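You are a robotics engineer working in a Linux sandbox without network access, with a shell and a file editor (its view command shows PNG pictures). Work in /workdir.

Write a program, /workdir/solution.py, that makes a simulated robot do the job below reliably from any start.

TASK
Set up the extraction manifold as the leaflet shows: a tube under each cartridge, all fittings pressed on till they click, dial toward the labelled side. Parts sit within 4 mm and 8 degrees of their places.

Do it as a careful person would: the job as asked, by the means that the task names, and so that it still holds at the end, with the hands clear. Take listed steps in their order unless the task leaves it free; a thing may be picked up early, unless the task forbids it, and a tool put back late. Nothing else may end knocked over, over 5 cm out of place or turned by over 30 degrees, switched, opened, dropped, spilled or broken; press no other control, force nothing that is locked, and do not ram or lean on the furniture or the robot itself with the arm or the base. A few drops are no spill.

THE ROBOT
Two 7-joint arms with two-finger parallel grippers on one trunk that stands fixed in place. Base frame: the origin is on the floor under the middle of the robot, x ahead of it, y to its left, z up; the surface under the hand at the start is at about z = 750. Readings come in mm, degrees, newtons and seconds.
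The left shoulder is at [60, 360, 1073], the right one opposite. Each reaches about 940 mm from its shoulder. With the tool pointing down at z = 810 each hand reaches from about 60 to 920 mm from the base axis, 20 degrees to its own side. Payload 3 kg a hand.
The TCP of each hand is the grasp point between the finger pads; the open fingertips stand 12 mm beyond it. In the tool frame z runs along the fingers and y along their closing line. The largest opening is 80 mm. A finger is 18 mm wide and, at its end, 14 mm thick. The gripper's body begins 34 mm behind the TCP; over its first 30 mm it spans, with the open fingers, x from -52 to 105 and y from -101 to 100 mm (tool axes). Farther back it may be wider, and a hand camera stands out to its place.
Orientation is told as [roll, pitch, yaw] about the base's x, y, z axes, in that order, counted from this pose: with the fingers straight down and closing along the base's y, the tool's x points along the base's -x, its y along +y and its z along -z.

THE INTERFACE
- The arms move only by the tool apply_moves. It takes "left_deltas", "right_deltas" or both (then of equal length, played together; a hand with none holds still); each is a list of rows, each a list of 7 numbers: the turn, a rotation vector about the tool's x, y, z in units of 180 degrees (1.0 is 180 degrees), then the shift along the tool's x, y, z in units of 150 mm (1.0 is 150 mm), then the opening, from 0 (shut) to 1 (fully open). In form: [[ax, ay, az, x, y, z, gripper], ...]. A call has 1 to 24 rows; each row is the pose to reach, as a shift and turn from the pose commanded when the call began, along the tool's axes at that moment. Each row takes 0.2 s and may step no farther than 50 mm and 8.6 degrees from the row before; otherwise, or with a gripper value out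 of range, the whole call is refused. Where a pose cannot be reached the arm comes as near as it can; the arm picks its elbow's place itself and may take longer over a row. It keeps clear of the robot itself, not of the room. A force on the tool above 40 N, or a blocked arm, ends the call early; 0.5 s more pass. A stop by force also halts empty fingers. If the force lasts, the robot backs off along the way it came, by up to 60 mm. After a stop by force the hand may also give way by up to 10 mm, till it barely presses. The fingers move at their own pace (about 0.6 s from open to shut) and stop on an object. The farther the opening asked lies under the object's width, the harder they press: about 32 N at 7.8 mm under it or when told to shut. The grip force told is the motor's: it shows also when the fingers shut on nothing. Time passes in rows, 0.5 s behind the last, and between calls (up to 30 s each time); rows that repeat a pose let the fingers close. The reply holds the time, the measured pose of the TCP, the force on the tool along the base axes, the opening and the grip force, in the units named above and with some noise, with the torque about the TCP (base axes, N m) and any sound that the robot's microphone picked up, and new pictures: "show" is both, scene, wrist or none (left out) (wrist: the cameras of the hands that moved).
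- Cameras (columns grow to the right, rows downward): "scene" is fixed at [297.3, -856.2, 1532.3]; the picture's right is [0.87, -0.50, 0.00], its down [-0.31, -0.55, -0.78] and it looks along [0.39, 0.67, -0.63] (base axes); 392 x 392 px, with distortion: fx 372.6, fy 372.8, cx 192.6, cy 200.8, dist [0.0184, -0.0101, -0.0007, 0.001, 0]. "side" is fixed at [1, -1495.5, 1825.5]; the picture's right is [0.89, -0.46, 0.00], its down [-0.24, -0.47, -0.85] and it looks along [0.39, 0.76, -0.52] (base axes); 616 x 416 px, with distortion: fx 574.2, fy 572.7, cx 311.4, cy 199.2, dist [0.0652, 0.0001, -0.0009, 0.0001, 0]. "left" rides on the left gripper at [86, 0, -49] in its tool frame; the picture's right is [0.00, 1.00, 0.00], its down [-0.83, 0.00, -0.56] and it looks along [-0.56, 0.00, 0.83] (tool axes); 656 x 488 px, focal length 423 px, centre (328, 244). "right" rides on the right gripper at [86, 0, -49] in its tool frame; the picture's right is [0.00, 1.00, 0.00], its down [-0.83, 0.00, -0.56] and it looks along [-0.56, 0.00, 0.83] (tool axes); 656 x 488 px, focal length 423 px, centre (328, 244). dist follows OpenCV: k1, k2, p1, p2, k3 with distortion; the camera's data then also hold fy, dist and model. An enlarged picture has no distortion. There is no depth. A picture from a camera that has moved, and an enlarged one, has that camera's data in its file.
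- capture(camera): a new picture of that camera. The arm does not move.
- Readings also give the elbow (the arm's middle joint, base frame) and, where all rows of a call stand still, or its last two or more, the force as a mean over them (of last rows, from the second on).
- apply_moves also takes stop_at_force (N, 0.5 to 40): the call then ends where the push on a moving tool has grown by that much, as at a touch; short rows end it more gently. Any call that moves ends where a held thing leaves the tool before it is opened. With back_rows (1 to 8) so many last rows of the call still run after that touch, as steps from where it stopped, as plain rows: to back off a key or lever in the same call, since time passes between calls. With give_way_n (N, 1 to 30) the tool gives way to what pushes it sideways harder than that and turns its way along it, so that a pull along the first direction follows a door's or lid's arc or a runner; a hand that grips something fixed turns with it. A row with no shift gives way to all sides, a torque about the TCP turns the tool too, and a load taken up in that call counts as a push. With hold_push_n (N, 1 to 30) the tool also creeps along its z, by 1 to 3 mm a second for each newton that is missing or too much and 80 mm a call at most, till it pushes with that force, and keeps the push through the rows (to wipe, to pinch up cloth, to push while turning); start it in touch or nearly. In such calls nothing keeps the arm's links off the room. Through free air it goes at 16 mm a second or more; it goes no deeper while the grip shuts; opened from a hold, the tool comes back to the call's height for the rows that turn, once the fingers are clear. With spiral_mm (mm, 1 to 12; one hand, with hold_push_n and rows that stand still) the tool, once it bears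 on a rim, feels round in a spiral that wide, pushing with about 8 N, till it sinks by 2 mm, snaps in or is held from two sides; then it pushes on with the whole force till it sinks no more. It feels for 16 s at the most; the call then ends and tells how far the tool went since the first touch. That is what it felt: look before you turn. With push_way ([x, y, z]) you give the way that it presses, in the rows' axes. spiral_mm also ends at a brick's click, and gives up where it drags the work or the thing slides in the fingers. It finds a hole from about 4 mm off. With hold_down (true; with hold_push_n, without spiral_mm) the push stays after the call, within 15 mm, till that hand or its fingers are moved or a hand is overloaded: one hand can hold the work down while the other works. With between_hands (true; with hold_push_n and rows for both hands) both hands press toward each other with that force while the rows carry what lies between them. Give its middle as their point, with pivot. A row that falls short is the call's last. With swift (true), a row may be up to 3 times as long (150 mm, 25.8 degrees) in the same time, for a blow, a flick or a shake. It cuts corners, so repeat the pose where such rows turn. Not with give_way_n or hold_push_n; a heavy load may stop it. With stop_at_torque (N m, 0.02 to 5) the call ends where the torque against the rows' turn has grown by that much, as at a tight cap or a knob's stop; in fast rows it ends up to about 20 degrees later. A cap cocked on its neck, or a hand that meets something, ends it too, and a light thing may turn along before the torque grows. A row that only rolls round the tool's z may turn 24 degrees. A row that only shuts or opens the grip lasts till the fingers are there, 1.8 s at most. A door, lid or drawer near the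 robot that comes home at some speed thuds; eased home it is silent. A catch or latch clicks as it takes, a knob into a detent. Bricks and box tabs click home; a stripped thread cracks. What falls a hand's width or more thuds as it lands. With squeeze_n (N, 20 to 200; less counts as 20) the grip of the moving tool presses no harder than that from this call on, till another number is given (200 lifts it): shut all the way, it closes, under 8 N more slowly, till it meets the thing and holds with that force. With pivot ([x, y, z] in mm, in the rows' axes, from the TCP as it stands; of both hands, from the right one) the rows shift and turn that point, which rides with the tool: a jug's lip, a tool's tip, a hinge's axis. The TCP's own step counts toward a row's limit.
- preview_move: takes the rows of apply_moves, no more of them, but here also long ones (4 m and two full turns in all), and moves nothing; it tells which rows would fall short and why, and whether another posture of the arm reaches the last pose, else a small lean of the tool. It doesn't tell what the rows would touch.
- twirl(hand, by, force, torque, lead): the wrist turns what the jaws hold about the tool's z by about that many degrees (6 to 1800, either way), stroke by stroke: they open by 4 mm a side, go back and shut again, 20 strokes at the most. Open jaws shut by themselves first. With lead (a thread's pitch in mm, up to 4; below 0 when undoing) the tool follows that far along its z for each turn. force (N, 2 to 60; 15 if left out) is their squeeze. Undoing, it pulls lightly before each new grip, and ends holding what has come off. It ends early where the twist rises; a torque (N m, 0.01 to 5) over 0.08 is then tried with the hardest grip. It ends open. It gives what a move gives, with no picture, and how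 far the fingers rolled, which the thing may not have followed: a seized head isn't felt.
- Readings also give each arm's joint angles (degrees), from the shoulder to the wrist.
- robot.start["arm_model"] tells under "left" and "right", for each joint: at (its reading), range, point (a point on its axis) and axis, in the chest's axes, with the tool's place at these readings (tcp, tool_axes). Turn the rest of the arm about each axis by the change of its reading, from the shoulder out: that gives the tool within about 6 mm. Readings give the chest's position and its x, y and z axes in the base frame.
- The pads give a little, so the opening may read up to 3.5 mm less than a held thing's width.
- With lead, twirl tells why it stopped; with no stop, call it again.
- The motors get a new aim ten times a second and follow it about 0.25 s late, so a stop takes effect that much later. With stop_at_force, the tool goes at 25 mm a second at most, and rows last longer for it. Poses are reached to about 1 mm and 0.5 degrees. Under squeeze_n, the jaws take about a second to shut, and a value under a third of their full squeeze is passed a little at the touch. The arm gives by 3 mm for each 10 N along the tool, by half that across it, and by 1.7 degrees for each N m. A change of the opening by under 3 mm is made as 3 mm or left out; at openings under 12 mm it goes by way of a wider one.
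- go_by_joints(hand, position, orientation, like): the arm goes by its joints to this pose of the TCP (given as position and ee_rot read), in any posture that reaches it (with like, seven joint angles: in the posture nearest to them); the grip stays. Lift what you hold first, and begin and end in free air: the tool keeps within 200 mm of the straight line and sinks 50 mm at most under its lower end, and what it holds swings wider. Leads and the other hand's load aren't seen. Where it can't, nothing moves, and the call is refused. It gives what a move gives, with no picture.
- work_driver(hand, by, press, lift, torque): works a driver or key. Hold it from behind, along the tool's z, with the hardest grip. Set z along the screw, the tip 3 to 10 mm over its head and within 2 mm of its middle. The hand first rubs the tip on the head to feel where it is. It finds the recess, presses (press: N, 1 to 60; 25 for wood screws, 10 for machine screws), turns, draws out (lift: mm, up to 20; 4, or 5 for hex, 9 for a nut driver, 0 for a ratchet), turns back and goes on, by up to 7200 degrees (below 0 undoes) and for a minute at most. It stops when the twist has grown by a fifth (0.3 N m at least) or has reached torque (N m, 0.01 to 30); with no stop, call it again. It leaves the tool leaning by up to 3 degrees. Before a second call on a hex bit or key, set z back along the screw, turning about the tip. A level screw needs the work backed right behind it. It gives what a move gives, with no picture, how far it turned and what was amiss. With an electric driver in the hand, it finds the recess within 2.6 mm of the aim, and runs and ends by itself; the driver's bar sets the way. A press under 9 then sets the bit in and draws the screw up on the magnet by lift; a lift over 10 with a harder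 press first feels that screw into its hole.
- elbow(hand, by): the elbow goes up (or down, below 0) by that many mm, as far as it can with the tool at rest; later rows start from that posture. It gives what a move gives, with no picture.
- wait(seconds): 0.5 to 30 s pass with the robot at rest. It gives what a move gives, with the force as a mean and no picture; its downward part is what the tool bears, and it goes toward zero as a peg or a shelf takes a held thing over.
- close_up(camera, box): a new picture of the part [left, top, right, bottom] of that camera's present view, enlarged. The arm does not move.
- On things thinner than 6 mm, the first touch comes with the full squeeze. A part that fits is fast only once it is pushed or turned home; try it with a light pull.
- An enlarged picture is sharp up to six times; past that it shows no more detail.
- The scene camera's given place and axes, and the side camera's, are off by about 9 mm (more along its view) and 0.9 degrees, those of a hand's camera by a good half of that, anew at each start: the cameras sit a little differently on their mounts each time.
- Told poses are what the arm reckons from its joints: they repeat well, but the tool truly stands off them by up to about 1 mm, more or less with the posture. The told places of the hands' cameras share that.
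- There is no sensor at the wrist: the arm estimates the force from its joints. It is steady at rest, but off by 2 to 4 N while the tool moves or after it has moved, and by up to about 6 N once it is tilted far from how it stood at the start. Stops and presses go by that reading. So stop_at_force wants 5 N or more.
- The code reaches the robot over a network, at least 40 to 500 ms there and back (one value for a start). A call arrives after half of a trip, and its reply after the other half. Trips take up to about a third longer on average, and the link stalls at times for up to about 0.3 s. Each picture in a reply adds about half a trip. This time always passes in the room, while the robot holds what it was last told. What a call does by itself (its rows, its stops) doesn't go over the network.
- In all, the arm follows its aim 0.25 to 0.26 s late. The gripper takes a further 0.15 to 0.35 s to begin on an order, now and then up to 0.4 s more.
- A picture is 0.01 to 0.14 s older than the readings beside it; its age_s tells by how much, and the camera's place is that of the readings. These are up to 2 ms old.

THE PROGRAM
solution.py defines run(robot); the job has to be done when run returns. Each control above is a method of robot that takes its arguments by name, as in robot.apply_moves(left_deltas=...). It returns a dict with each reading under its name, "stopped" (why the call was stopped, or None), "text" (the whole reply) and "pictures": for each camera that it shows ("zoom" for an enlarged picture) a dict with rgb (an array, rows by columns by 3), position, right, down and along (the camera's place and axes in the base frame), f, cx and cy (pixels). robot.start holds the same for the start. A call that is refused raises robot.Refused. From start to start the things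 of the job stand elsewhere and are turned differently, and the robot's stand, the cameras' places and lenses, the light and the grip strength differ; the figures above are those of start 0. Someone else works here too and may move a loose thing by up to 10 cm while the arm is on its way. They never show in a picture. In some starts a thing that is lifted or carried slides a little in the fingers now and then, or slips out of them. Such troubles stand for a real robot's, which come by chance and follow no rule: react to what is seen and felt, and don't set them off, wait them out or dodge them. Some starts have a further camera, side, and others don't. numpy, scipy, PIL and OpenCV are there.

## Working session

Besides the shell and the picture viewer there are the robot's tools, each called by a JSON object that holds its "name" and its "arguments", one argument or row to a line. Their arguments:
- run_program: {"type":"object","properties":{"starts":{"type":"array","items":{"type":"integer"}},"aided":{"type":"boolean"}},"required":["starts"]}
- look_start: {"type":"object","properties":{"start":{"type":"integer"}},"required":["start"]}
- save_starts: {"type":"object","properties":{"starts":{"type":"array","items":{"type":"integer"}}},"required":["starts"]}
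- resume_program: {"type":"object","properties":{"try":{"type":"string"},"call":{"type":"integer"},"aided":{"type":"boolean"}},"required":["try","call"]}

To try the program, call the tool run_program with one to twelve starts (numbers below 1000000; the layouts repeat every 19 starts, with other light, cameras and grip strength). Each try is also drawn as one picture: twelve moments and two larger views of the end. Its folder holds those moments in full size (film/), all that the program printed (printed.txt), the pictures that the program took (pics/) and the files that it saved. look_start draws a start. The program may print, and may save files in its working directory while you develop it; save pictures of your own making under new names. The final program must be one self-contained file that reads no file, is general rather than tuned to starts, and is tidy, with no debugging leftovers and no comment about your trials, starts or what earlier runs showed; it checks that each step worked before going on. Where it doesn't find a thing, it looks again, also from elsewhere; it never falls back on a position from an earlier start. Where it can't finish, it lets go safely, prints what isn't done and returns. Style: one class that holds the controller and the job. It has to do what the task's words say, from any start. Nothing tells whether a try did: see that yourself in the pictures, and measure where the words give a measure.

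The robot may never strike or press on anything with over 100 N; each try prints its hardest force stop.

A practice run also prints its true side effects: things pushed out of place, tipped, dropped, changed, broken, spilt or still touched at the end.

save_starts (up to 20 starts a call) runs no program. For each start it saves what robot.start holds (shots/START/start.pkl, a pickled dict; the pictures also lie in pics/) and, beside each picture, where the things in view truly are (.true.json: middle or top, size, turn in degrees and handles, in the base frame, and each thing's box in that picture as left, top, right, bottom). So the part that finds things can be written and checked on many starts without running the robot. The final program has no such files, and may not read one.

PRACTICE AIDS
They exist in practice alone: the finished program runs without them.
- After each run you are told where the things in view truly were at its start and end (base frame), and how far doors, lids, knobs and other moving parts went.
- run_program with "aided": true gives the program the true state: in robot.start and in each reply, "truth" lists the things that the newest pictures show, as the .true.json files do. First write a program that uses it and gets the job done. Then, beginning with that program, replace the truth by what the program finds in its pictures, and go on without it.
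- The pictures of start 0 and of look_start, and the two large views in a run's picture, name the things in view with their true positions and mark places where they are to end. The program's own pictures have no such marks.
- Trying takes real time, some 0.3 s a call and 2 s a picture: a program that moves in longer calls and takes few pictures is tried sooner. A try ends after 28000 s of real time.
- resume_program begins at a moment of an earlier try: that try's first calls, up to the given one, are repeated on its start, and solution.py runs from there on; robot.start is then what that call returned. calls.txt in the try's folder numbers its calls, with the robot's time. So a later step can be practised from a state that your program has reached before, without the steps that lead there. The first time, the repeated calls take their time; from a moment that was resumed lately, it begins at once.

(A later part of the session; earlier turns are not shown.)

```bash
cd /workdir && cat src/b_vision.py
```

```text
# ---------------------------------------------------------------- pictures

def project(view, points):
    local = (points - view.pose[:3, 3]) @ view.pose[:3, :3]
    return local[..., :2] / np.maximum(local[..., 2:], 1) * view.focal + view.centre


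def at_height(view, pixels, z):
    """Where the rays through the pixels meet the level z."""
    flat = (np.asarray(pixels, float) - view.centre) / view.focal
    rays = np.concatenate([flat, np.ones_like(flat[..., :1])], -1) @ view.pose[:3, :3].T
    return view.pose[:3, 3] + rays * (z - view.pose[2, 3]) / rays[..., 2:]


def inside(view, pixels, margin=3):
    return ((pixels > margin) & (pixels < np.array(view.rgb.shape[1::-1]) - 1 - margin)).all(-1)


def sample(image, pixels):
    return cv2.remap(image, pixels.astype(np.float32), None, cv2.INTER_LINEAR, borderMode=cv2.BORDER_REPLICATE)


def balanced(rgb, white):
    """The picture without the camera's cast and exposure."""
    image = cv2.GaussianBlur(rgb.astype(np.float32), (0, 0), 0.7) / np.float32(white)
    return image / np.percentile(image[::4, ::4], 70)


def tints(colours):
    """Blueness, greenness and brightness."""
    red, green, blue = np.moveaxis(colours, -1, 0)
    total = red + green + blue + 0.15
    return np.stack([(blue - red) / total, (green - (red + blue) / 2) / total, 0.15 * np.log(total / 3.15)], -1)


def speckle_matches(views, search, step):
    """Pixels of the same bench speckles in each pair of views."""
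    half, size = int(14 / step), int(700 / step)
    corner = np.mean([at_height(view, view.centre, BENCH) for view in views], 0) - [350, 350, 0]
    grid = corner + step * np.dstack([*np.indices((size, size)), np.zeros((size, size))])
    maps = []
    for view in views:
        pixels = project(view, grid)
        fingers = (pixels[..., 1] > 360) & (np.abs(pixels[..., 0] - view.centre[0]) > 140)
        grey = np.log(sample(view.rgb, pixels).astype(np.float32).mean(2) + 5)
        detail = cv2.GaussianBlur(grey, (0, 0), 0.9 / step) - cv2.GaussianBlur(grey, (0, 0), 3.5 / step)
        seen = cv2.erode((inside(view, pixels) & ~fingers).astype(np.uint8), np.ones((2 * half + 7,) * 2))
        maps.append((np.clip(detail, -0.08, 0.08), seen))
    matches, wide = [], half + search
    for (first, (one, seen)), (second, (other, also_seen)) in itertools.combinations(zip(views, maps), 2):
        pairs = []
        for i, j in itertools.product(range(wide, size - wide - 1, 2 * half), repeat=2):
            patch = one[i - half:i + half + 1, j - half:j + half + 1]
            if not (seen[i, j] and also_seen[i, j]) or np.mean(np.abs(patch) > 0.079) > 0.08:
                continue
            score = cv2.matchTemplate(other[i - wide:i + wide + 1, j - wide:j + wide + 1], patch, cv2.TM_CCOEFF_NORMED)
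            k, m = np.unravel_index(score.argmax(), score.shape)
            if score[k, m] > 0.55 and 0 < min(k, m) and max(k, m) < 2 * search:
                shift = [k + summit(*score[k - 1:k + 2, m]) - search, m + summit(*score[k, m - 1:m + 2]) - search, 0]
                pairs.append([project(first, grid[i, j]), project(second, grid[i, j] + step * np.array(shift))])
        if len(pairs) > 4:
            matches.append((first, second, np.array(pairs)))
    return matches


def summit(before, peak, after):
    return np.clip((after - before) / (2 * (2 * peak - before - after) + 1e-9), -0.5, 0.5)


def pad_edges(views, mount):
    """Points on the straight edges of the open pads (tool frame), and the pixels and pixel normals that they show at."""
    marks = np.array([[(6.75, y, 11.3), (0.61, 0, 0.79)] for y in np.arange(43, 48.5)]
                     + [[(9, 49, z), (0.55, 0.84, 0)] for z in range(-3, 9, 2)])
    points, outward = np.vstack([marks, marks * [1, -1, 1]]).transpose(1, 0, 2)
    steady = SimpleNamespace(pose=CAMERA @ mount, focal=views[0].focal, centre=views[0].centre,
                             image=np.mean([view.image for view in views], 0))
    change, seen = np.tile(-TINTS[NAMES.index('dark')], (len(points), 1)), points
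    for reach in (3, 1):
        shifts, clear, _ = edge_shifts(steady, seen, outward, change, reach)
        seen = seen + shifts[:, None] * outward
    pixels = project(steady, seen)
    kept = (clear > 0.15) & inside(views[0], pixels, 5)
    return points[kept], pixels[kept], unit(project(steady, seen + outward) - pixels)[kept]


def camera_mount(views):
    """How the camera truly sits on its hand: all views must agree on the bench's speckles and on the pads."""
    def misses(error):
        for view in views:
            view.pose = view.told @ twist(error)
        apart = [at_height(first, pairs[:, 0], BENCH) - at_height(second, pairs[:, 1], BENCH)
                 for first, second, pairs in matches]
        on_hand = SimpleNamespace(pose=CAMERA @ twist(error), focal=views[0].focal, centre=views[0].centre)
        beside = np.repeat(((project(on_hand, points) - pixels) * normals).sum(1), 40)
        return np.concatenate([each[:, :2].ravel() for each in apart] + [beside, error / [10, 10, 10, 1, 1, 1]])

    error, (points, pixels, normals) = np.zeros(6), (np.zeros((0, size)) for size in (3, 2, 2))
    for search, step in ((26, 1.0), (5, 0.7)):
        matches = speckle_matches(views, search, step)
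        error = least_squares(misses, error, loss='soft_l1', f_scale=0.5).x
        points, pixels, normals = pad_edges(views, twist(error))
        error = least_squares(misses, error, loss='soft_l1', f_scale=0.7).x
        misses(error)
    return twist(error)


@functools.lru_cache(maxsize=None)
def edge_points(kind):
    """Rows of point, direction, rod radius and solid along all the edges that a shape can show."""
    rows = []
    for index, (colour, is_rod, pose, half) in enumerate(SHAPES[kind]):
        if NAMES[colour] == 'glass':
            continue
        step, marks = max(1.0, half.max() / 12), []
        for axis in (2,) if is_rod else range(3):
            along = np.eye(3)[axis]
            count = int(2 * (half[axis] - 0.7) / step)
            spots = (np.arange(count) - (count - 1) / 2) * step
            if is_rod:
                marks += [(spot * along, along, side * half[0]) for spot in spots for side in (-1, 1)]
            else:
                corners = [half * np.roll([0, a, b], axis) for a, b in itertools.product((-1, 1), repeat=2)]
                marks += [(corner + spot * along, along, 0) for spot in spots for corner in corners]
        if is_rod:
            for angle in np.linspace(0, 2 * np.pi, int(np.clip(4 * half[0], 12, 40)), endpoint=False):
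                marks += [(half * [np.cos(angle), np.sin(angle), side], [-np.sin(angle), np.cos(angle), 0], 0)
                          for side in (-1, 1)]
        rows += [[*carry(pose, point), *pose[:3, :3] @ way, radius, index] for point, way, radius in marks]
    if kind == 'stopcock':  # where the white barrel comes out of the body
        round_barrel = np.linspace(0, 2 * np.pi, 28, endpoint=False)
        y, z = 4.15 * np.cos(round_barrel), 17 + 4.15 * np.sin(round_barrel)
        for side in (-1, 1):
            seam = np.c_[side * np.sqrt(5.8 ** 2 - y ** 2), y, z]
            rows += np.c_[seam, unit(np.gradient(seam, axis=0)), np.zeros((len(seam), 2))].tolist()
    return np.array(rows)


def outline(kind, pose, view, others):
    """The edges that the thing shows in the view: points, their normals, and the change of tint across them."""
    eye, rows = view.pose[:3, 3], edge_points(kind)
    points, way, radius, own = carry(pose, rows[:, :3]), rows[:, 3:6] @ pose[:3, :3].T, rows[:, 6:7], rows[:, 7]
    toward = eye - points - way * ((eye - points) * way).sum(1, keepdims=True)
    lean = np.clip(radius / (norm(toward, axis=1, keepdims=True) + 1e-9), -1, 1)
    points = points + radius * (lean * unit(toward) + np.sqrt(1 - lean ** 2) * np.cross(way, unit(toward)))
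    shown = inside(view, project(view, points), 6) & (np.abs((unit(points - eye) * way).sum(1)) < 0.98)
    points, way, own = points[shown], way[shown], own[shown]
    normals = unit(np.cross(way, points - eye))
    solids = stack(moved(pose, SHAPES[kind]) + others)
    (before, near), (after, far) = (cast(solids, eye, points + side * 0.35 * normals) for side in (-1, 1))
    colours = np.append(solids.colour, NAMES.index('bench'))
    behind = np.where(before == own, far, near) - norm(points - eye, axis=1)
    kept = ((before == own) != (after == own)) & (behind > -2) & ((colours[before] != colours[after]) | (behind > 4))
    return points[kept], normals[kept], (TINTS[colours[after]] - TINTS[colours[before]])[kept]


def edge_shifts(view, points, normals, change, reach):
    """How far along its normal each edge truly lies, how clear it is there, and its pixel's size."""
    pixel = norm(points - view.pose[:3, 3], axis=1) / view.focal
    step = np.maximum(reach / 8, 0.6 * pixel)
    shifts = np.arange(-12, 13) * step[:, None]
    profile = sample(view.image, project(view, points[:, None] + shifts[..., None] * normals[:, None]))
    mean = profile.mean(1, keepdims=True)
    evenly = 10 * tints(mean + (profile - mean) / 10)  # linear in the colours, so that blur doesn't shift an edge
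    slope = 3.76 * ndimage.gaussian_filter1d(evenly, 1.5, axis=1, order=1, mode='nearest')
    size = (change ** 2).sum(1, keepdims=True)
    clear = np.where(size > 0, np.einsum('nkc,nc->nk', slope, change) / (size + 1e-9), np.abs(slope[..., 2]) / 0.04)
    away = shifts / np.maximum(reach, 1.5 * pixel)[:, None]
    rank = np.where(np.abs(away) <= 1, clear * (1 - 0.4 * away ** 2), -9)
    row, best = np.arange(len(points)), rank.argmax(1)
    before, peak, after = (clear[row, best + k] for k in (-1, 0, 1))
    return shifts[row, best] + step * summit(before, peak, after), np.clip(peak, 0, 1) * (peak >= np.maximum(before, after)), pixel


def in_the_way(kind, pose, view, others):
    """Those other solids that may hide the thing or lie behind it."""
    if not others:
        return []
    eye, solids, points = view.pose[:3, 3], stack(others), carry(pose, edge_points(kind)[::5, :3])
    rays = unit(points - eye)
    spread = norm(np.cross(rays[:, None], solids.middle - eye), axis=2).min(0)
    return list(itertools.compress(others, spread < norm(solids.half, axis=1) + 10))


def fit(kind, pose, views, others, slack, reaches=(4, 2, 1.2, 1.2), axes=None):
    """Moves the shape onto its edges in the views; gives its pose and the share of edges that it met.

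    `slack` is how far it may shift along and turn about `axes` (if left out: level ones at its mark, x along
    a lying thing). A stopcock is also free to spin about its own axis.
    """
    if axes is None:
        axes = frame(*(pose @ SHAPES[kind][0][2])[:3, 3], heading(pose[:3, 2]))
    slack = np.r_[slack, 30 * (kind == 'stopcock')]
    hiding = [in_the_way(kind, pose, view, view.hand + others) for view in views]
    first, step, stiff = inv(axes) @ pose, np.zeros(7), np.diag(1 / np.maximum(slack, 1e-4) ** 2)
    for reach in reaches:
        found = []
        for view, solids in zip(views, hiding):
            points, normals, change = outline(kind, pose, view, solids)
            if len(points):
                found.append((points, normals, change.any(1), *edge_shifts(view, points, normals, change, reach)))
        if sum(len(each[0]) for each in found) < 15:
            return pose, 0.0
        points, normals, coloured, shifts, clear, pixel = map(np.concatenate, zip(*found))
        spin = np.cross(points - pose[:3, 3], normals) @ pose[:3, 2]
        points, normals = carry(inv(axes), points) - step[:3], normals @ axes[:3, :3]
        lever, worth = np.c_[normals, np.radians(np.c_[np.cross(points, normals), spin])], np.where(coloured, 1, 0.3)
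        weight = worth * np.minimum(clear / 0.4, 1) ** 2 / (0.12 + 0.5 * pixel) ** 2 * min(1, 5 * len(found) / worth.sum())
        scale, change = np.maximum(reach / 3, 0.7 * pixel), np.zeros(7)
        for wider in (3, 1.5, 1, 1):
            robust = weight / (1 + ((shifts - lever @ change) / (wider * scale)) ** 2) ** 2
            change = np.linalg.solve(lever.T * robust @ lever + stiff, lever.T * robust @ shifts - stiff @ step)
        step += change
        pose = axes @ twist(step) @ first @ frame(yaw=step[6])
    met = np.minimum(clear / 0.3, 1) * np.exp(-((shifts - lever @ change) / np.maximum(reach / 2.5 + 0.3, 1.3 * pixel)) ** 2)
    return pose, float(met @ worth / (worth.sum() + 8))


def handle_proof(pose, view, others):
    """How many more of the faint edges of a stopcock's handle are there than are wanting."""
    points, normals, change = outline('stopcock', pose, view, in_the_way('stopcock', pose, view, view.hand + others))
    outer = norm(carry(inv(pose), points)[:, :2], axis=1) > 6.3
    if not outer.any():
        return 0
    shifts, clear, _ = edge_shifts(view, points[outer], normals[outer], change[outer], 1)
    return (np.minimum(clear / 0.3, 1) * np.exp(-(shifts / 0.8) ** 2) - 0.45).sum()


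def best_fit(kind, poses, views, others, *how):
    """The best of the fits from several poses; in doubt, the one that is turned like the first."""
    def merit(each):
        proof = np.mean([handle_proof(each[0], view, others) for view in views]) if kind == 'stopcock' else 0
        return each[1] + proof / 100 - gap(each[0], poses[0])[1] / 9000

    return max((fit(kind, pose, views, others, *how) for pose in poses), key=merit)


def spots(view, colour):
    """The middles of the patches of a colour, and of their halves, with their areas in pixels."""
    tint, wanted = tints(view.image), np.float32(TINTS[NAMES.index(colour)])
    if colour == 'dark':
        mask = tint[..., 2] < 0.6 * wanted[2]
    else:
        along, across = np.moveaxis(tint[..., :2] @ np.array([wanted[:2], [-wanted[1], wanted[0]]]).T, -1, 0)
        mask = (along > 0.42 * wanted[:2] @ wanted[:2]) & (np.abs(across) < 0.45 * along)
    mask = cv2.morphologyEx(mask.astype(np.uint8), cv2.MORPH_OPEN, np.ones((2, 2)))
    labels, _ = ndimage.label(cv2.morphologyEx(mask, cv2.MORPH_CLOSE, np.ones((3, 3))))
    for pixels in ndimage.value_indices(labels, ignore_value=0).values():
        pixels = np.array(pixels[::-1], float).T
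        if len(pixels) >= 25:
            offsets = pixels - pixels.mean(0)
            side = offsets @ np.linalg.eigh(offsets.T @ offsets)[1][:, 1] > 0
            yield from ((part.mean(0), len(part)) for part in (pixels, pixels[side], pixels[~side]))


def mark_areas(kind, poses, view):
    """How many pixels the thing's mark would fill at each of the poses."""
    _, is_rod, place, half = SHAPES[kind][0]
    sight = (inv(poses @ place) @ view.pose[:, 3])[:, :3]
    facing = np.abs(unit(sight))
    if is_rod:
        area = np.pi * half[0] ** 2 * facing[:, 2] + 4 * half[0] * half[2] * norm(facing[:, :2], axis=1)
    else:
        area = 4 * facing @ (half.prod() / half)
    return area * (view.focal / norm(sight, axis=1)) ** 2


@functools.lru_cache(maxsize=None)
def core_points(kind):
    """Points inside a shape's solids, and the tints that they should show."""
    shape = [solid for solid in SHAPES[kind] if NAMES[solid[0]] != 'glass']
    points = [carry(pose, np.outer((-0.75, -0.25, 0.25, 0.75), half * ((0, 0, 1) if is_rod else 1)))
              for _, is_rod, pose, half in shape]
    return np.vstack(points), np.repeat(TINTS[[solid[0] for solid in shape]], 4, 0)


def likeness(kind, poses, view):
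    """A quick measure, up to 1, of how well the colours in the view suit the thing at each of the poses."""
    points, wanted = core_points(kind)
    pixels = project(view, points @ poses[:, :3, :3].transpose(0, 2, 1) + poses[:, None, :3, 3])
    apart = norm(tints(sample(view.image, pixels)) - wanted, axis=2)
    worth = np.where(wanted.any(1), 1, 0.3)
    return (np.maximum(0, 1 - apart / 0.22) * inside(view, pixels)) @ worth / worth.sum()


def spun(kind, pose, step=60):
    """The pose and, for a stopcock, those with its handle elsewhere."""
    return [pose @ frame(yaw=spin) for spin in range(0, 360, step if kind == 'stopcock' else 360)]


def twins(kind, pose, step=60):
    """The pose and those that look much like it: with the handle elsewhere, or end for end."""
    mark = frame(*(pose @ SHAPES[kind][0][2])[:3, 3])
    ends = [pose, mark @ frame(yaw=180) @ inv(mark) @ pose] if kind == 'lid' or not upright(pose) else [pose]
    return [each for end in ends for each in spun(kind, end, step)]
```

```bash
cd /workdir && cat src/c_arm.py src/d_class.py
```

```text
# ---------------------------------------------------------------- arms

def chain(arm, joints):
    """The joints' places and axes and the tool's pose, for many postures at once."""
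    pose, places, axes = np.tile(arm.chest, (len(joints), 1, 1)), [], []
    for point, axis, angle in zip(arm.point, arm.axis, np.radians(joints - arm.at).T):
        places.append(pose[:, :3, :3] @ point + pose[:, :3, 3])
        axes.append(pose[:, :3, :3] @ axis)
        turn = np.tile(np.eye(4), (len(joints), 1, 1))
        turn[:, :3, :3] = Rotation.from_rotvec(np.outer(angle, axis)).as_matrix()
        turn[:, :3, 3] = point - turn[:, :3, :3] @ point
        pose = pose @ turn
    return np.stack(places, 1), np.stack(axes, 1), pose @ arm.tool


EASY_POSTURE = np.array([0, 10, 0, 110, 0, 65, -45])
STRAIN = np.array([0.1, 0.1, 1.5, 0.1, 0.4, 0.4, 0.1]) / 90 ** 2


def strain(arm, joints):
    """How awkward postures are: far from the easy one, or near a joint's end."""
    squeezed = np.maximum(0, 1 - np.minimum(joints - arm.low, arm.high - joints) / 12)
    return (joints - EASY_POSTURE) ** 2 @ STRAIN + (squeezed ** 2).sum(-1)


def nearest_postures(arm, tools, joints, easing=0):
    """Joint angles near the given ones for many tool poses, and whether they reach them."""
    for count in range(easing + 8):
        joints = np.clip(joints, arm.low, arm.high)
        places, axes, now = chain(arm, joints)
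        turn = Rotation.from_matrix(tools[:, :3, :3] @ now[:, :3, :3].transpose(0, 2, 1)).as_rotvec()
        error = np.c_[(tools[:, :3, 3] - now[:, :3, 3]) / 300, turn]
        levers = np.concatenate([np.cross(axes, now[:, None, :3, 3] - places) / 300, axes], 2)
        ease = np.zeros_like(joints)
        if count < easing:
            ease = np.radians(np.stack([strain(arm, joints - k) - strain(arm, joints + k) for k in np.eye(7)], 1) * 500)
            ease = np.clip(ease, -0.1, 0.1)
        miss = (error - np.einsum('nji,nj->ni', levers, ease))[..., None]
        step = ease + (levers @ np.linalg.solve(levers.transpose(0, 2, 1) @ levers + 0.002 * np.eye(6), miss))[..., 0]
        last, joints = joints, joints + np.degrees(step / np.maximum(1, np.abs(step).max(1, keepdims=True) / 0.35))
    return last, norm(error, axis=1) < 0.005


def postures(arm, tools):
    """Easy joint angles for many tool poses, with the forearm twisted where need be, and whether they reach them."""
    side = np.sign(arm.axis[0][2])
    bearing = heading((tools[:, :3, 3] - carry(arm.chest, arm.point[0])).T)
    roll = side * (bearing - heading(tools[:, :3, 1].T) + 90)
    joints, reached = np.zeros((len(tools), 7)), np.zeros(len(tools), bool)
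    for twisted in (0, 110, -110):
        seeds = np.tile(EASY_POSTURE, (len(tools), 1)).astype(float)
        seeds[:, 0], seeds[:, 4], seeds[:, 6] = side * bearing, twisted, (roll - twisted + 225) % 360 - 225
        if not reached.all():
            joints[~reached], reached[~reached] = nearest_postures(arm, tools[~reached], seeds[~reached], 24)
    return joints, reached


def arm_balls(places):
    """Balls that cover the wrist and the forearm."""
    forearm = [[*(places[5] + (places[3] - places[5]) * share), 65] for share in (0, 0.2, 0.45, 0.7, 1)]
    return np.array(forearm + [[*places[6], 56]])


def glide(start, end, shift, turn):
    """Poses on the straight way from start to end, slower toward both ends."""
    distance, angle = gap(start, end)
    count = int(np.ceil(1.5 * max(distance / shift, angle / turn, 0.01)))
    shares = np.arange(1, count + 1) / count
    return [blend(start, end, share) for share in shares ** 2 * (3 - 2 * shares)]


def blend(start, end, share):
    return start @ twist(untwist(inv(start) @ end) * share)


def looking(eye, target, yaw=None):
    """The tool pose at which its camera looks from the eye at the target."""
    sight = np.subtract(target, eye)
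    yaw = heading(sight) if yaw is None else yaw
    ahead = sight @ frame(yaw=yaw)[:3, 0]
    return frame(*eye, yaw, np.degrees(np.arctan2(-sight[2], ahead)) - 55.73) @ DOWN @ frame(*-CAMERA[:3, 3])


def room_at(tool, places, body, solids, most):
    """The room round an arm: `body` covers its hand in the tool frame, `places` are its joints'."""
    for pose, balls in [(tool, group) for group in body] + [(frame(), arm_balls(places))]:
        most = room_around(pose, balls, solids, most) if most > 1 else most
    return most


# ---------------------------------------------------------------- grips

# The width in the jaws, the fingertips' height on a standing thing, the TCP's place along a lying one, its length.
GRIP = {'stopcock': (12, 26, 35, 37), 'plug': (12, 12, 26.5, 26), 'cartridge': (15.5, 44.5, 59, 76.5),
        'tube': (16, 78, 88, 100), 'gauge': (42, 33, 45, 66), 'carrier': (14, 78, 0, 0), 'lid': (16, 30, 0, 0),
        'tank': (5, 105, 0, 0)}
ROUND = ('plug', 'cartridge', 'tube')
STICKS = ('tube', 'cartridge')
PLAY = 10  # how much wider than the thing the jaws open


def pad_depth(tilt):
    """How far the pads of a tilted hand reach under its TCP."""
    return 12 * np.cos(np.radians(tilt)) + 9 * abs(np.sin(np.radians(tilt)))


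def grip(take, width, cost, skew=0, held=None):
    """A way to take a thing: the tool in its frame before and after the jaws have shut, and what speaks against it."""
    slant = np.radians(abs(skew))
    return SimpleNamespace(take=take, held=take if held is None else held, width=width, cost=cost + slant * 2,
                           opening=round(width / np.cos(slant) + 18 * np.tan(slant)) + PLAY)


def standing_grips(kind):
    width, tips, middle, _ = GRIP[kind]
    tilts = (0, -12) if kind == 'stopcock' else (0, -8, 8, -16, 16, -25)
    if kind == 'tank':  # by its front wall
        return [grip(frame(-45, z=tips + pad_depth(0), yaw=spin) @ DOWN, width, 0) for spin in (-90, 90)]
    if kind == 'gauge':  # by the rim of its case, or by dial and back
        return ([grip(frame(back, z=middle, roll=roll) @ frame(yaw=spin, pitch=tilt) @ DOWN, width, abs(tilt) / 25 + abs(roll) / 80 + back / 20)
                 for spin in (0, 180) for tilt in tilts[:5] for roll in (0, -15, 15, -30, 30) for back in (0, 6)]
                + [grip(frame(z=middle + 5, yaw=spin, pitch=tilt) @ DOWN, 18, abs(tilt) / 25)
                   for spin in (-90, 90) for tilt in (*tilts, 25)])
    return [grip(frame(z=tips + pad_depth(tilt), yaw=spin, pitch=tilt) @ DOWN, width, abs(tilt) / 25)
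            for spin in range(0, 360, 15 if kind in RACK_SEATS else 180) for tilt in tilts]


def lying_grips(kind, pose, to_stand):
    """To stand a thing up, the hand leans halfway toward its top; to shift it, any grip will do."""
    width, _, along, length = GRIP[kind]

    def tool(place, yaw, tilt):
        x, y, z = carry(pose, (0, 0, place))
        return inv(pose) @ frame(x, y, max(z - 5.2, BENCH + 0.8) + pad_depth(tilt), heading(pose[:3, 2]) + yaw, tilt) @ DOWN

    if to_stand:
        return [grip(tool(along, 0, tilt), width, abs(tilt - 50) / 50) for tilt in (50, 52, 45, 40)]
    middle = along if kind == 'stopcock' else SHAPES[kind][0][2][2, 3]
    sides = [grip(tool(middle + shift, yaw + skew, tilt), width, abs(tilt) / 80 + abs(shift) / 20, skew, tool(middle + shift, yaw, tilt))
             for shift in ((-4, -20, -34) if length > 70 else (0, 3)) for yaw in (0, 180)
             for tilt in (0, -20, 20, 40) for skew in (0, -20, 20, -40, 40)]
    if kind == 'stopcock':  # the pads must clear its handle
        handle = stack(moved(pose, SHAPES[kind][3:]))
        sides = [way for way in sides if room_around(pose @ way.take, hand_balls(19)[0], handle, 3) > 2.9]
    ends = [grip(tool(length / 2, yaw, tilt) @ frame(aside), length, 1.5 + abs(tilt) / 80 + abs(aside) / 10)
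            for yaw in (-90, 90) for tilt in (0, -20, 20) for aside in (0, -5, 5) if length < 60 and tilt * aside == 0]
    return sides + ends


def strokes(kind, pose):
    """Straight pushes with a stick on a lying thing: where they begin, their way, and where they may take its middle."""
    length, body = GRIP[kind][3], carry(pose, skin(SHAPES[kind], 3))
    middle = carry(pose, (0, 0, length / 2))
    for yaw, aside in itertools.product(range(0, 360, 15), np.array([0, -0.1, 0.1, -0.25, 0.25, -0.4, 0.4]) * length):
        line = frame(*middle[:2], BENCH + 2.5, yaw) @ frame(y=aside)
        ahead, beside, _ = carry(inv(line), body).T
        if np.abs(beside).min() < 2:
            behind = ahead[np.abs(beside) < 11].min() - 12
            way = line[:3, 0] * (ahead[np.abs(beside) < 2].min() - behind + 30)
            yield frame(*carry(line, (behind, 0, 0))), way, middle + line[:3, 0] * 38 / (1 + (5 * aside / length) ** 2)


# ---------------------------------------------------------------- the job

# Where the cameras look from and at, left hand and right hand together.
OVERVIEWS = ((((380, 150, 1170), (600, 150)), ((380, -420, 1170), (620, -420))),
             (((520, 400, 1110), (590, 130)), ((520, -190, 1110), (600, -450))),
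             (((560, 110, 1130), (600, 110)), ((560, -310, 1130), (600, -310))),
             (((520, -60, 1110), (590, 160)), ((500, -600, 1110), (590, -330))),
             (((400, 90, 1000), (540, 90)), ((390, -280, 1000), (560, -280))))
PARKING = {'left': frame(330, 480, 1100) @ DOWN, 'right': frame(330, -520, 1100) @ DOWN}

MOST_MOVES, MOST_SETBACKS = 40, 4  # for one step
REACH = 738  # how far from its shoulder a hand can hold the gauge, clear of the cartridges

NEEDED = {'tube': 5, 'cartridge': 5, 'stopcock': 5, 'plug': 1, 'gauge': 1}
STANDING = {'rack': [frame(z=BENCH, yaw=yaw) for yaw in range(-30, 31, 3)],
            'tank': [frame(z=BENCH, yaw=yaw) for yaw in range(-45, 46, 3)],
            'lid': [frame(z=BENCH + 4, yaw=yaw) for yaw in range(0, 360, 6)],
            'carrier': [frame(z=BENCH + 4, yaw=yaw) for yaw in range(-90, 90, 10)]}
LYING = {'stopcock': [frame(z=6, pitch=90) @ frame(yaw=spin) for spin in (102, -102)],
         'cartridge': [frame(z=7.25, pitch=87.55)], 'plug': [frame(z=6, pitch=90)], 'tube': [frame(z=8, pitch=90)],
         'gauge': [frame(z=9, pitch=90) @ frame(yaw=spin) for spin in (0, 180)]}

# How far a fit may shift a thing (x, y, z) and turn it (about x, y, z), and the shares of its edges that it must meet.
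UPRIGHT = np.array([20, 20, 0.2, 0.05, 0.05, 10])
SEATED = np.array([1.2, 1.2, 0.4, 1, 1, 20])
LOOSE = np.array([10, 10, 1, 3, 3, 20])
IN_JAWS = np.array([0.4, 0.3, 1.5, 0.5, 2, 3])
SLID = np.array([5, 0.3, 5, 0.5, 15, 10])
NEAR_MOUTH = np.array([2, 2, 0.5, 0.05, 0.05, 0.3])
ASKEW = np.array([10, 10, 6, 8, 8, 15])
SEEN, CLEAR, SURE, FIRM = 0.3, 0.42, 0.48, 0.62

# The leaflet's steps: what goes on or into what, its seat there, and how far under the mouth that seat lies.
# A number stands for the thing that was placed in that step.
STEPS = [('carrier', 'tank', frame(z=8), 114),
         *(('tube', 'carrier', frame(y=y, z=4), 59) for y in PLACES[:5]),
         ('lid', 'tank', frame(z=113), 9),
         *(('stopcock', 'lid', frame(y=y, z=20), 8) for y in PLACES[:5]),
         ('plug', 'lid', frame(y=PLACES[5], z=20), 8),
         *(('cartridge', step, frame(z=29), 8) for step in range(7, 12)),
         ('gauge', 'lid', frame(37, z=21), 10)]
FITTINGS = ('stopcock', 'plug', 'cartridge', 'gauge')
RACK_DEPTH = {'stopcock': 8, 'plug': 8, 'cartridge': 29.5, 'tube': 40, 'gauge': 10}


def kind_of(name):
    return name.rstrip(' 0123456789')


class ManifoldJob:
    """Drives the robot, keeps track of where things are, and builds up the manifold."""

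    def __init__(self, robot):
        self.robot, self.state = robot, robot.start
        self.arms = {hand: self.read_arm(robot.start['arm_model'][hand]) for hand in HANDS}
        self.opening = dict.fromkeys(HANDS, 80.0)
        self.mount = dict.fromkeys(HANDS, frame())
        self.white = {}
        self.things = {}  # name: (what holds it, its pose there)
        self.placed = {}  # step: name
        self.working = 'right'
        self.surveys, self.drawn = 0, False
        self.spent = []  # tool poses that are better not tried again
        self.doubted = []  # poses at which a close look showed nothing
        self.attempt = self.taken_at = self.in_trouble = self.clicked = None

    # ---- what is where

    def read_arm(self, model):
        chest, tool = frame(*self.state['chest position']), frame(*model['tcp'])
        chest[:3, :3], tool[:3, :3] = (Rotation.from_matrix(np.transpose(axes)).as_matrix()
                                       for axes in (self.state['chest axes'], model['tool_axes']))
        low, high = np.transpose(model['range']) + [[4], [-4]]
        low[3] = 45  # an elbow any straighter gains no reach
        return SimpleNamespace(chest=chest, tool=tool, point=np.array(model['point']), axis=unit(np.array(model['axis'])),
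                               at=np.array(model['at']), low=low, high=high)

    def joints(self, hand):
        return np.array(self.state[hand + '_joint angles'], float)

    def pose(self, name):
        if name is None:
            return frame()
        if name in HANDS:
            return frame(*self.state[name + '_position'], *self.state[name + '_ee_rot'][::-1]) @ DOWN
        holder, pose = self.things[name]
        return self.pose(holder) @ pose

    def note(self, name, pose, holder=None):
        self.things[name] = holder, inv(self.pose(holder)) @ pose

    def base(self, name):
        """The lowest thing of the stack that a thing is part of."""
        holder = self.things[name][0]
        return self.base(holder) if holder in self.things else name

    def shift(self, name, pose):
        """Notes that a thing has moved, and its whole stack with it."""
        base = self.base(name)
        self.note(base, pose @ inv(self.pose(name)) @ self.pose(base))

    def next_step(self):
        """The number of the first step that isn't done, and that step with its host's name."""
        number = min(set(range(len(STEPS))) - set(self.placed))
        kind, host, seat, depth = STEPS[number]
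        return number, (kind, self.placed.get(host, host), seat, depth)

    def held_by(self, holder):
        return [name for name, (other, _) in self.things.items() if other == holder]

    def shapes(self, without=()):
        return [solid for name in self.things if name not in without
                for solid in moved(self.pose(name), SHAPES[kind_of(name)])]

    def obstacles(self, without=()):
        keep_out = moved(self.pose('rack') if 'rack' in self.things else frame(500, z=BENCH), KEEP_OUT)
        return stack(self.shapes([*without, *self.held_by(self.working)]) + keep_out)

    # ---- moving

    def play(self, paths, **options):
        """Takes each hand through its tool poses; tells why it stopped, if it did."""
        starts = {hand: self.pose(hand) for hand in paths}
        length = max(map(len, paths.values()))
        for first in range(0, length, 24):
            rows = {}
            for hand, path in paths.items():
                part = [path[min(k, len(path) - 1)] for k in range(first, min(first + 24, length))]
                steps = [untwist(inv(starts[hand]) @ pose) for pose in part]
                rows[hand + '_deltas'] = [np.r_[step[3:] / 180, step[:3] / 150, self.opening[hand] / 80].tolist()
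                                          for step in steps]
                starts[hand] = part[-1]
            self.state = self.robot.apply_moves(**rows, **options)
            if self.state['stopped']:
                break
        return self.state['stopped']

    def move(self, hand, goal, pace=30, **options):
        return self.play({hand: glide(self.pose(hand), goal, pace, 6)}, **options)

    def set_jaws(self, hand, opening):
        self.opening[hand] = opening
        self.play({hand: [self.pose(hand)]})
        return self.state[hand + '_opening']

    def swing(self, hand, posture, halvings=3):
        """Goes to a posture by the joints, in shorter legs where that is refused; tells why it stopped, if it did."""
        goal = chain(self.arms[hand], posture[None])[2][0]
        yaw, pitch, roll = Rotation.from_matrix((goal @ DOWN)[:3, :3]).as_euler('ZYX', degrees=True)
        try:
            self.state = self.robot.go_by_joints(hand=hand, position=goal[:3, 3].tolist(),
                                                 orientation=[roll, pitch, yaw], like=posture.tolist())
        except self.robot.Refused as refusal:
            halfway = (self.joints(hand) + posture) / 2
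            return self.swing(hand, halfway, halvings - 1) or self.swing(hand, posture, halvings - 1) if halvings else str(refusal)
        return self.state['stopped']

    def body(self, hand):
        """Balls that cover the hand and what it holds, in the tool frame."""
        loads = [cover(moved(self.things[name][1], SHAPES[kind_of(name)]), 12) for name in self.held_by(hand)]
        return loads + hand_balls(round(max(self.opening[hand], self.state[hand + '_opening'])))

    def overhead(self, hand, tool, posture, height):
        """The tool pose taken up to a height, drawn toward the shoulder as far as the reach asks, and its posture."""
        arm = self.arms[hand]
        inward = unit(carry(arm.chest, arm.point[0])[:2] - tool[:2, 3])
        tools = np.array([frame(*inward * pull, max(0, height - tool[2, 3])) @ tool
                          for pull in (0, 15, 30, 50, 80, 120, -40, -80)])
        joints, reached = nearest_postures(arm, tools, [posture] * len(tools))
        return tools[reached.argmax()], joints[reached.argmax()]

    def way(self, hand, start, goal, posture):
        """Tool poses and postures that lead from over the start to over the goal, as low as is clear of all things."""
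        body, solids = self.body(hand), self.obstacles()
        for height in np.arange(min(start[2, 3], goal[2, 3]), 1230, 25):
            up, first = self.overhead(hand, start, self.joints(hand), height)
            over, last = self.overhead(hand, goal, posture, height)
            length = gap(up, over)[0] + 2.5 * np.abs(last - first).max()
            places, _, tools = chain(self.arms[hand], np.linspace(first, last, int(length / 25) + 2))
            if all(room_at(tool, at, body, solids, 18) >= 18 for tool, at in zip(tools, places)):
                break
        return up, over, first, last

    def travel(self, hand, goal, lift=0):
        """Goes straight up by `lift`, then over everything to the goal."""
        arm, now = self.arms[hand], self.pose(hand)
        (posture,), _ = postures(arm, goal[None])
        start = raised(now, lift)
        up, over, first, last = self.way(hand, start, goal, posture)
        rise = (glide(now, start, 30, 6) if lift else []) + glide(start, up, 60, 12) + [up]
        if abs(last[2] - first[2]) < 25 and abs(last[4] - first[4]) < 35:
            rows = int(max(gap(up, over)[0] / 55, np.abs(last - first).max() / 11)) + 1
            shares = np.arange(1, rows + 1) / rows
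            across = list(chain(arm, first + np.outer(shares ** 2 * (3 - 2 * shares), last - first))[2][:-1])
            stop = self.play({hand: rise + across + [over, over] + glide(over, goal, 45, 12)}, swift=True)
        else:
            stop = (self.play({hand: rise}, swift=True) or self.swing(hand, last)
                    or self.move(hand, goal, 45))
        if not stop and np.any(np.greater(gap(self.pose(hand), goal), (8, 3))):
            stop = self.move(hand, raised(self.pose(hand), 50)) or self.swing(hand, last) or self.move(hand, goal)
        if stop:
            raise RuntimeError(f'the {hand} arm was stopped on its way: {stop}')

    def park(self, hand):
        if gap(self.pose(hand), PARKING[hand])[0] > 20:
            self.travel(hand, PARKING[hand])

    # ---- seeing

    def look(self, hand, points=None):
        """A picture from the hand's camera; with points, enlarged to the part that holds them."""
        if points is None:
            picture = self.robot.capture(camera=hand)['pictures'][hand]
        else:
            whole = SimpleNamespace(pose=self.pose(hand) @ CAMERA @ self.mount[hand], focal=422.9, centre=SIZE / 2)
            pixels = np.clip(project(whole, points), 0, SIZE)
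            half = SIZE / 2 * np.clip(((np.ptp(pixels, axis=0) + 44) / SIZE).max(), 1 / 6, 1)
            middle = np.clip((pixels.min(0) + pixels.max(0)) / 2, half, SIZE - half)
            picture = self.robot.close_up(camera=hand, box=np.r_[middle - half, middle + half].tolist())['pictures']['zoom']
        told = frame(*picture['position'])
        told[:3, :3] = Rotation.from_matrix(np.c_[picture['right'], picture['down'], picture['along']]).as_matrix()
        rgb = np.ascontiguousarray(picture['rgb'])
        white = self.white.setdefault(hand, np.median(rgb.reshape(-1, 3), 0) + 1)
        return SimpleNamespace(rgb=rgb, image=balanced(rgb, white), told=told, pose=told @ self.mount[hand],
                               focal=picture['f'], centre=np.array([picture['cx'], picture['cy']]) - 0.5,
                               hand=moved(self.pose(hand), hand_shape(self.state[hand + '_opening'])))

    def overview(self):
        """Both hands go round the bench, by another way each time; gives each one's views."""
        views, aside = {hand: [] for hand in HANDS}, (0, (0, 50, 20), (-30, -50, 20))[self.surveys % 3]
        for stations in OVERVIEWS[:-1] if self.placed else OVERVIEWS:
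            self.play({hand: glide(self.pose(hand), looking(np.add(eye, aside), (*target, BENCH)), 90, 20)
                       for hand, (eye, target) in zip(HANDS, stations)}, swift=True)
            for hand in HANDS:
                views[hand].append(self.look(hand))
        return views
```

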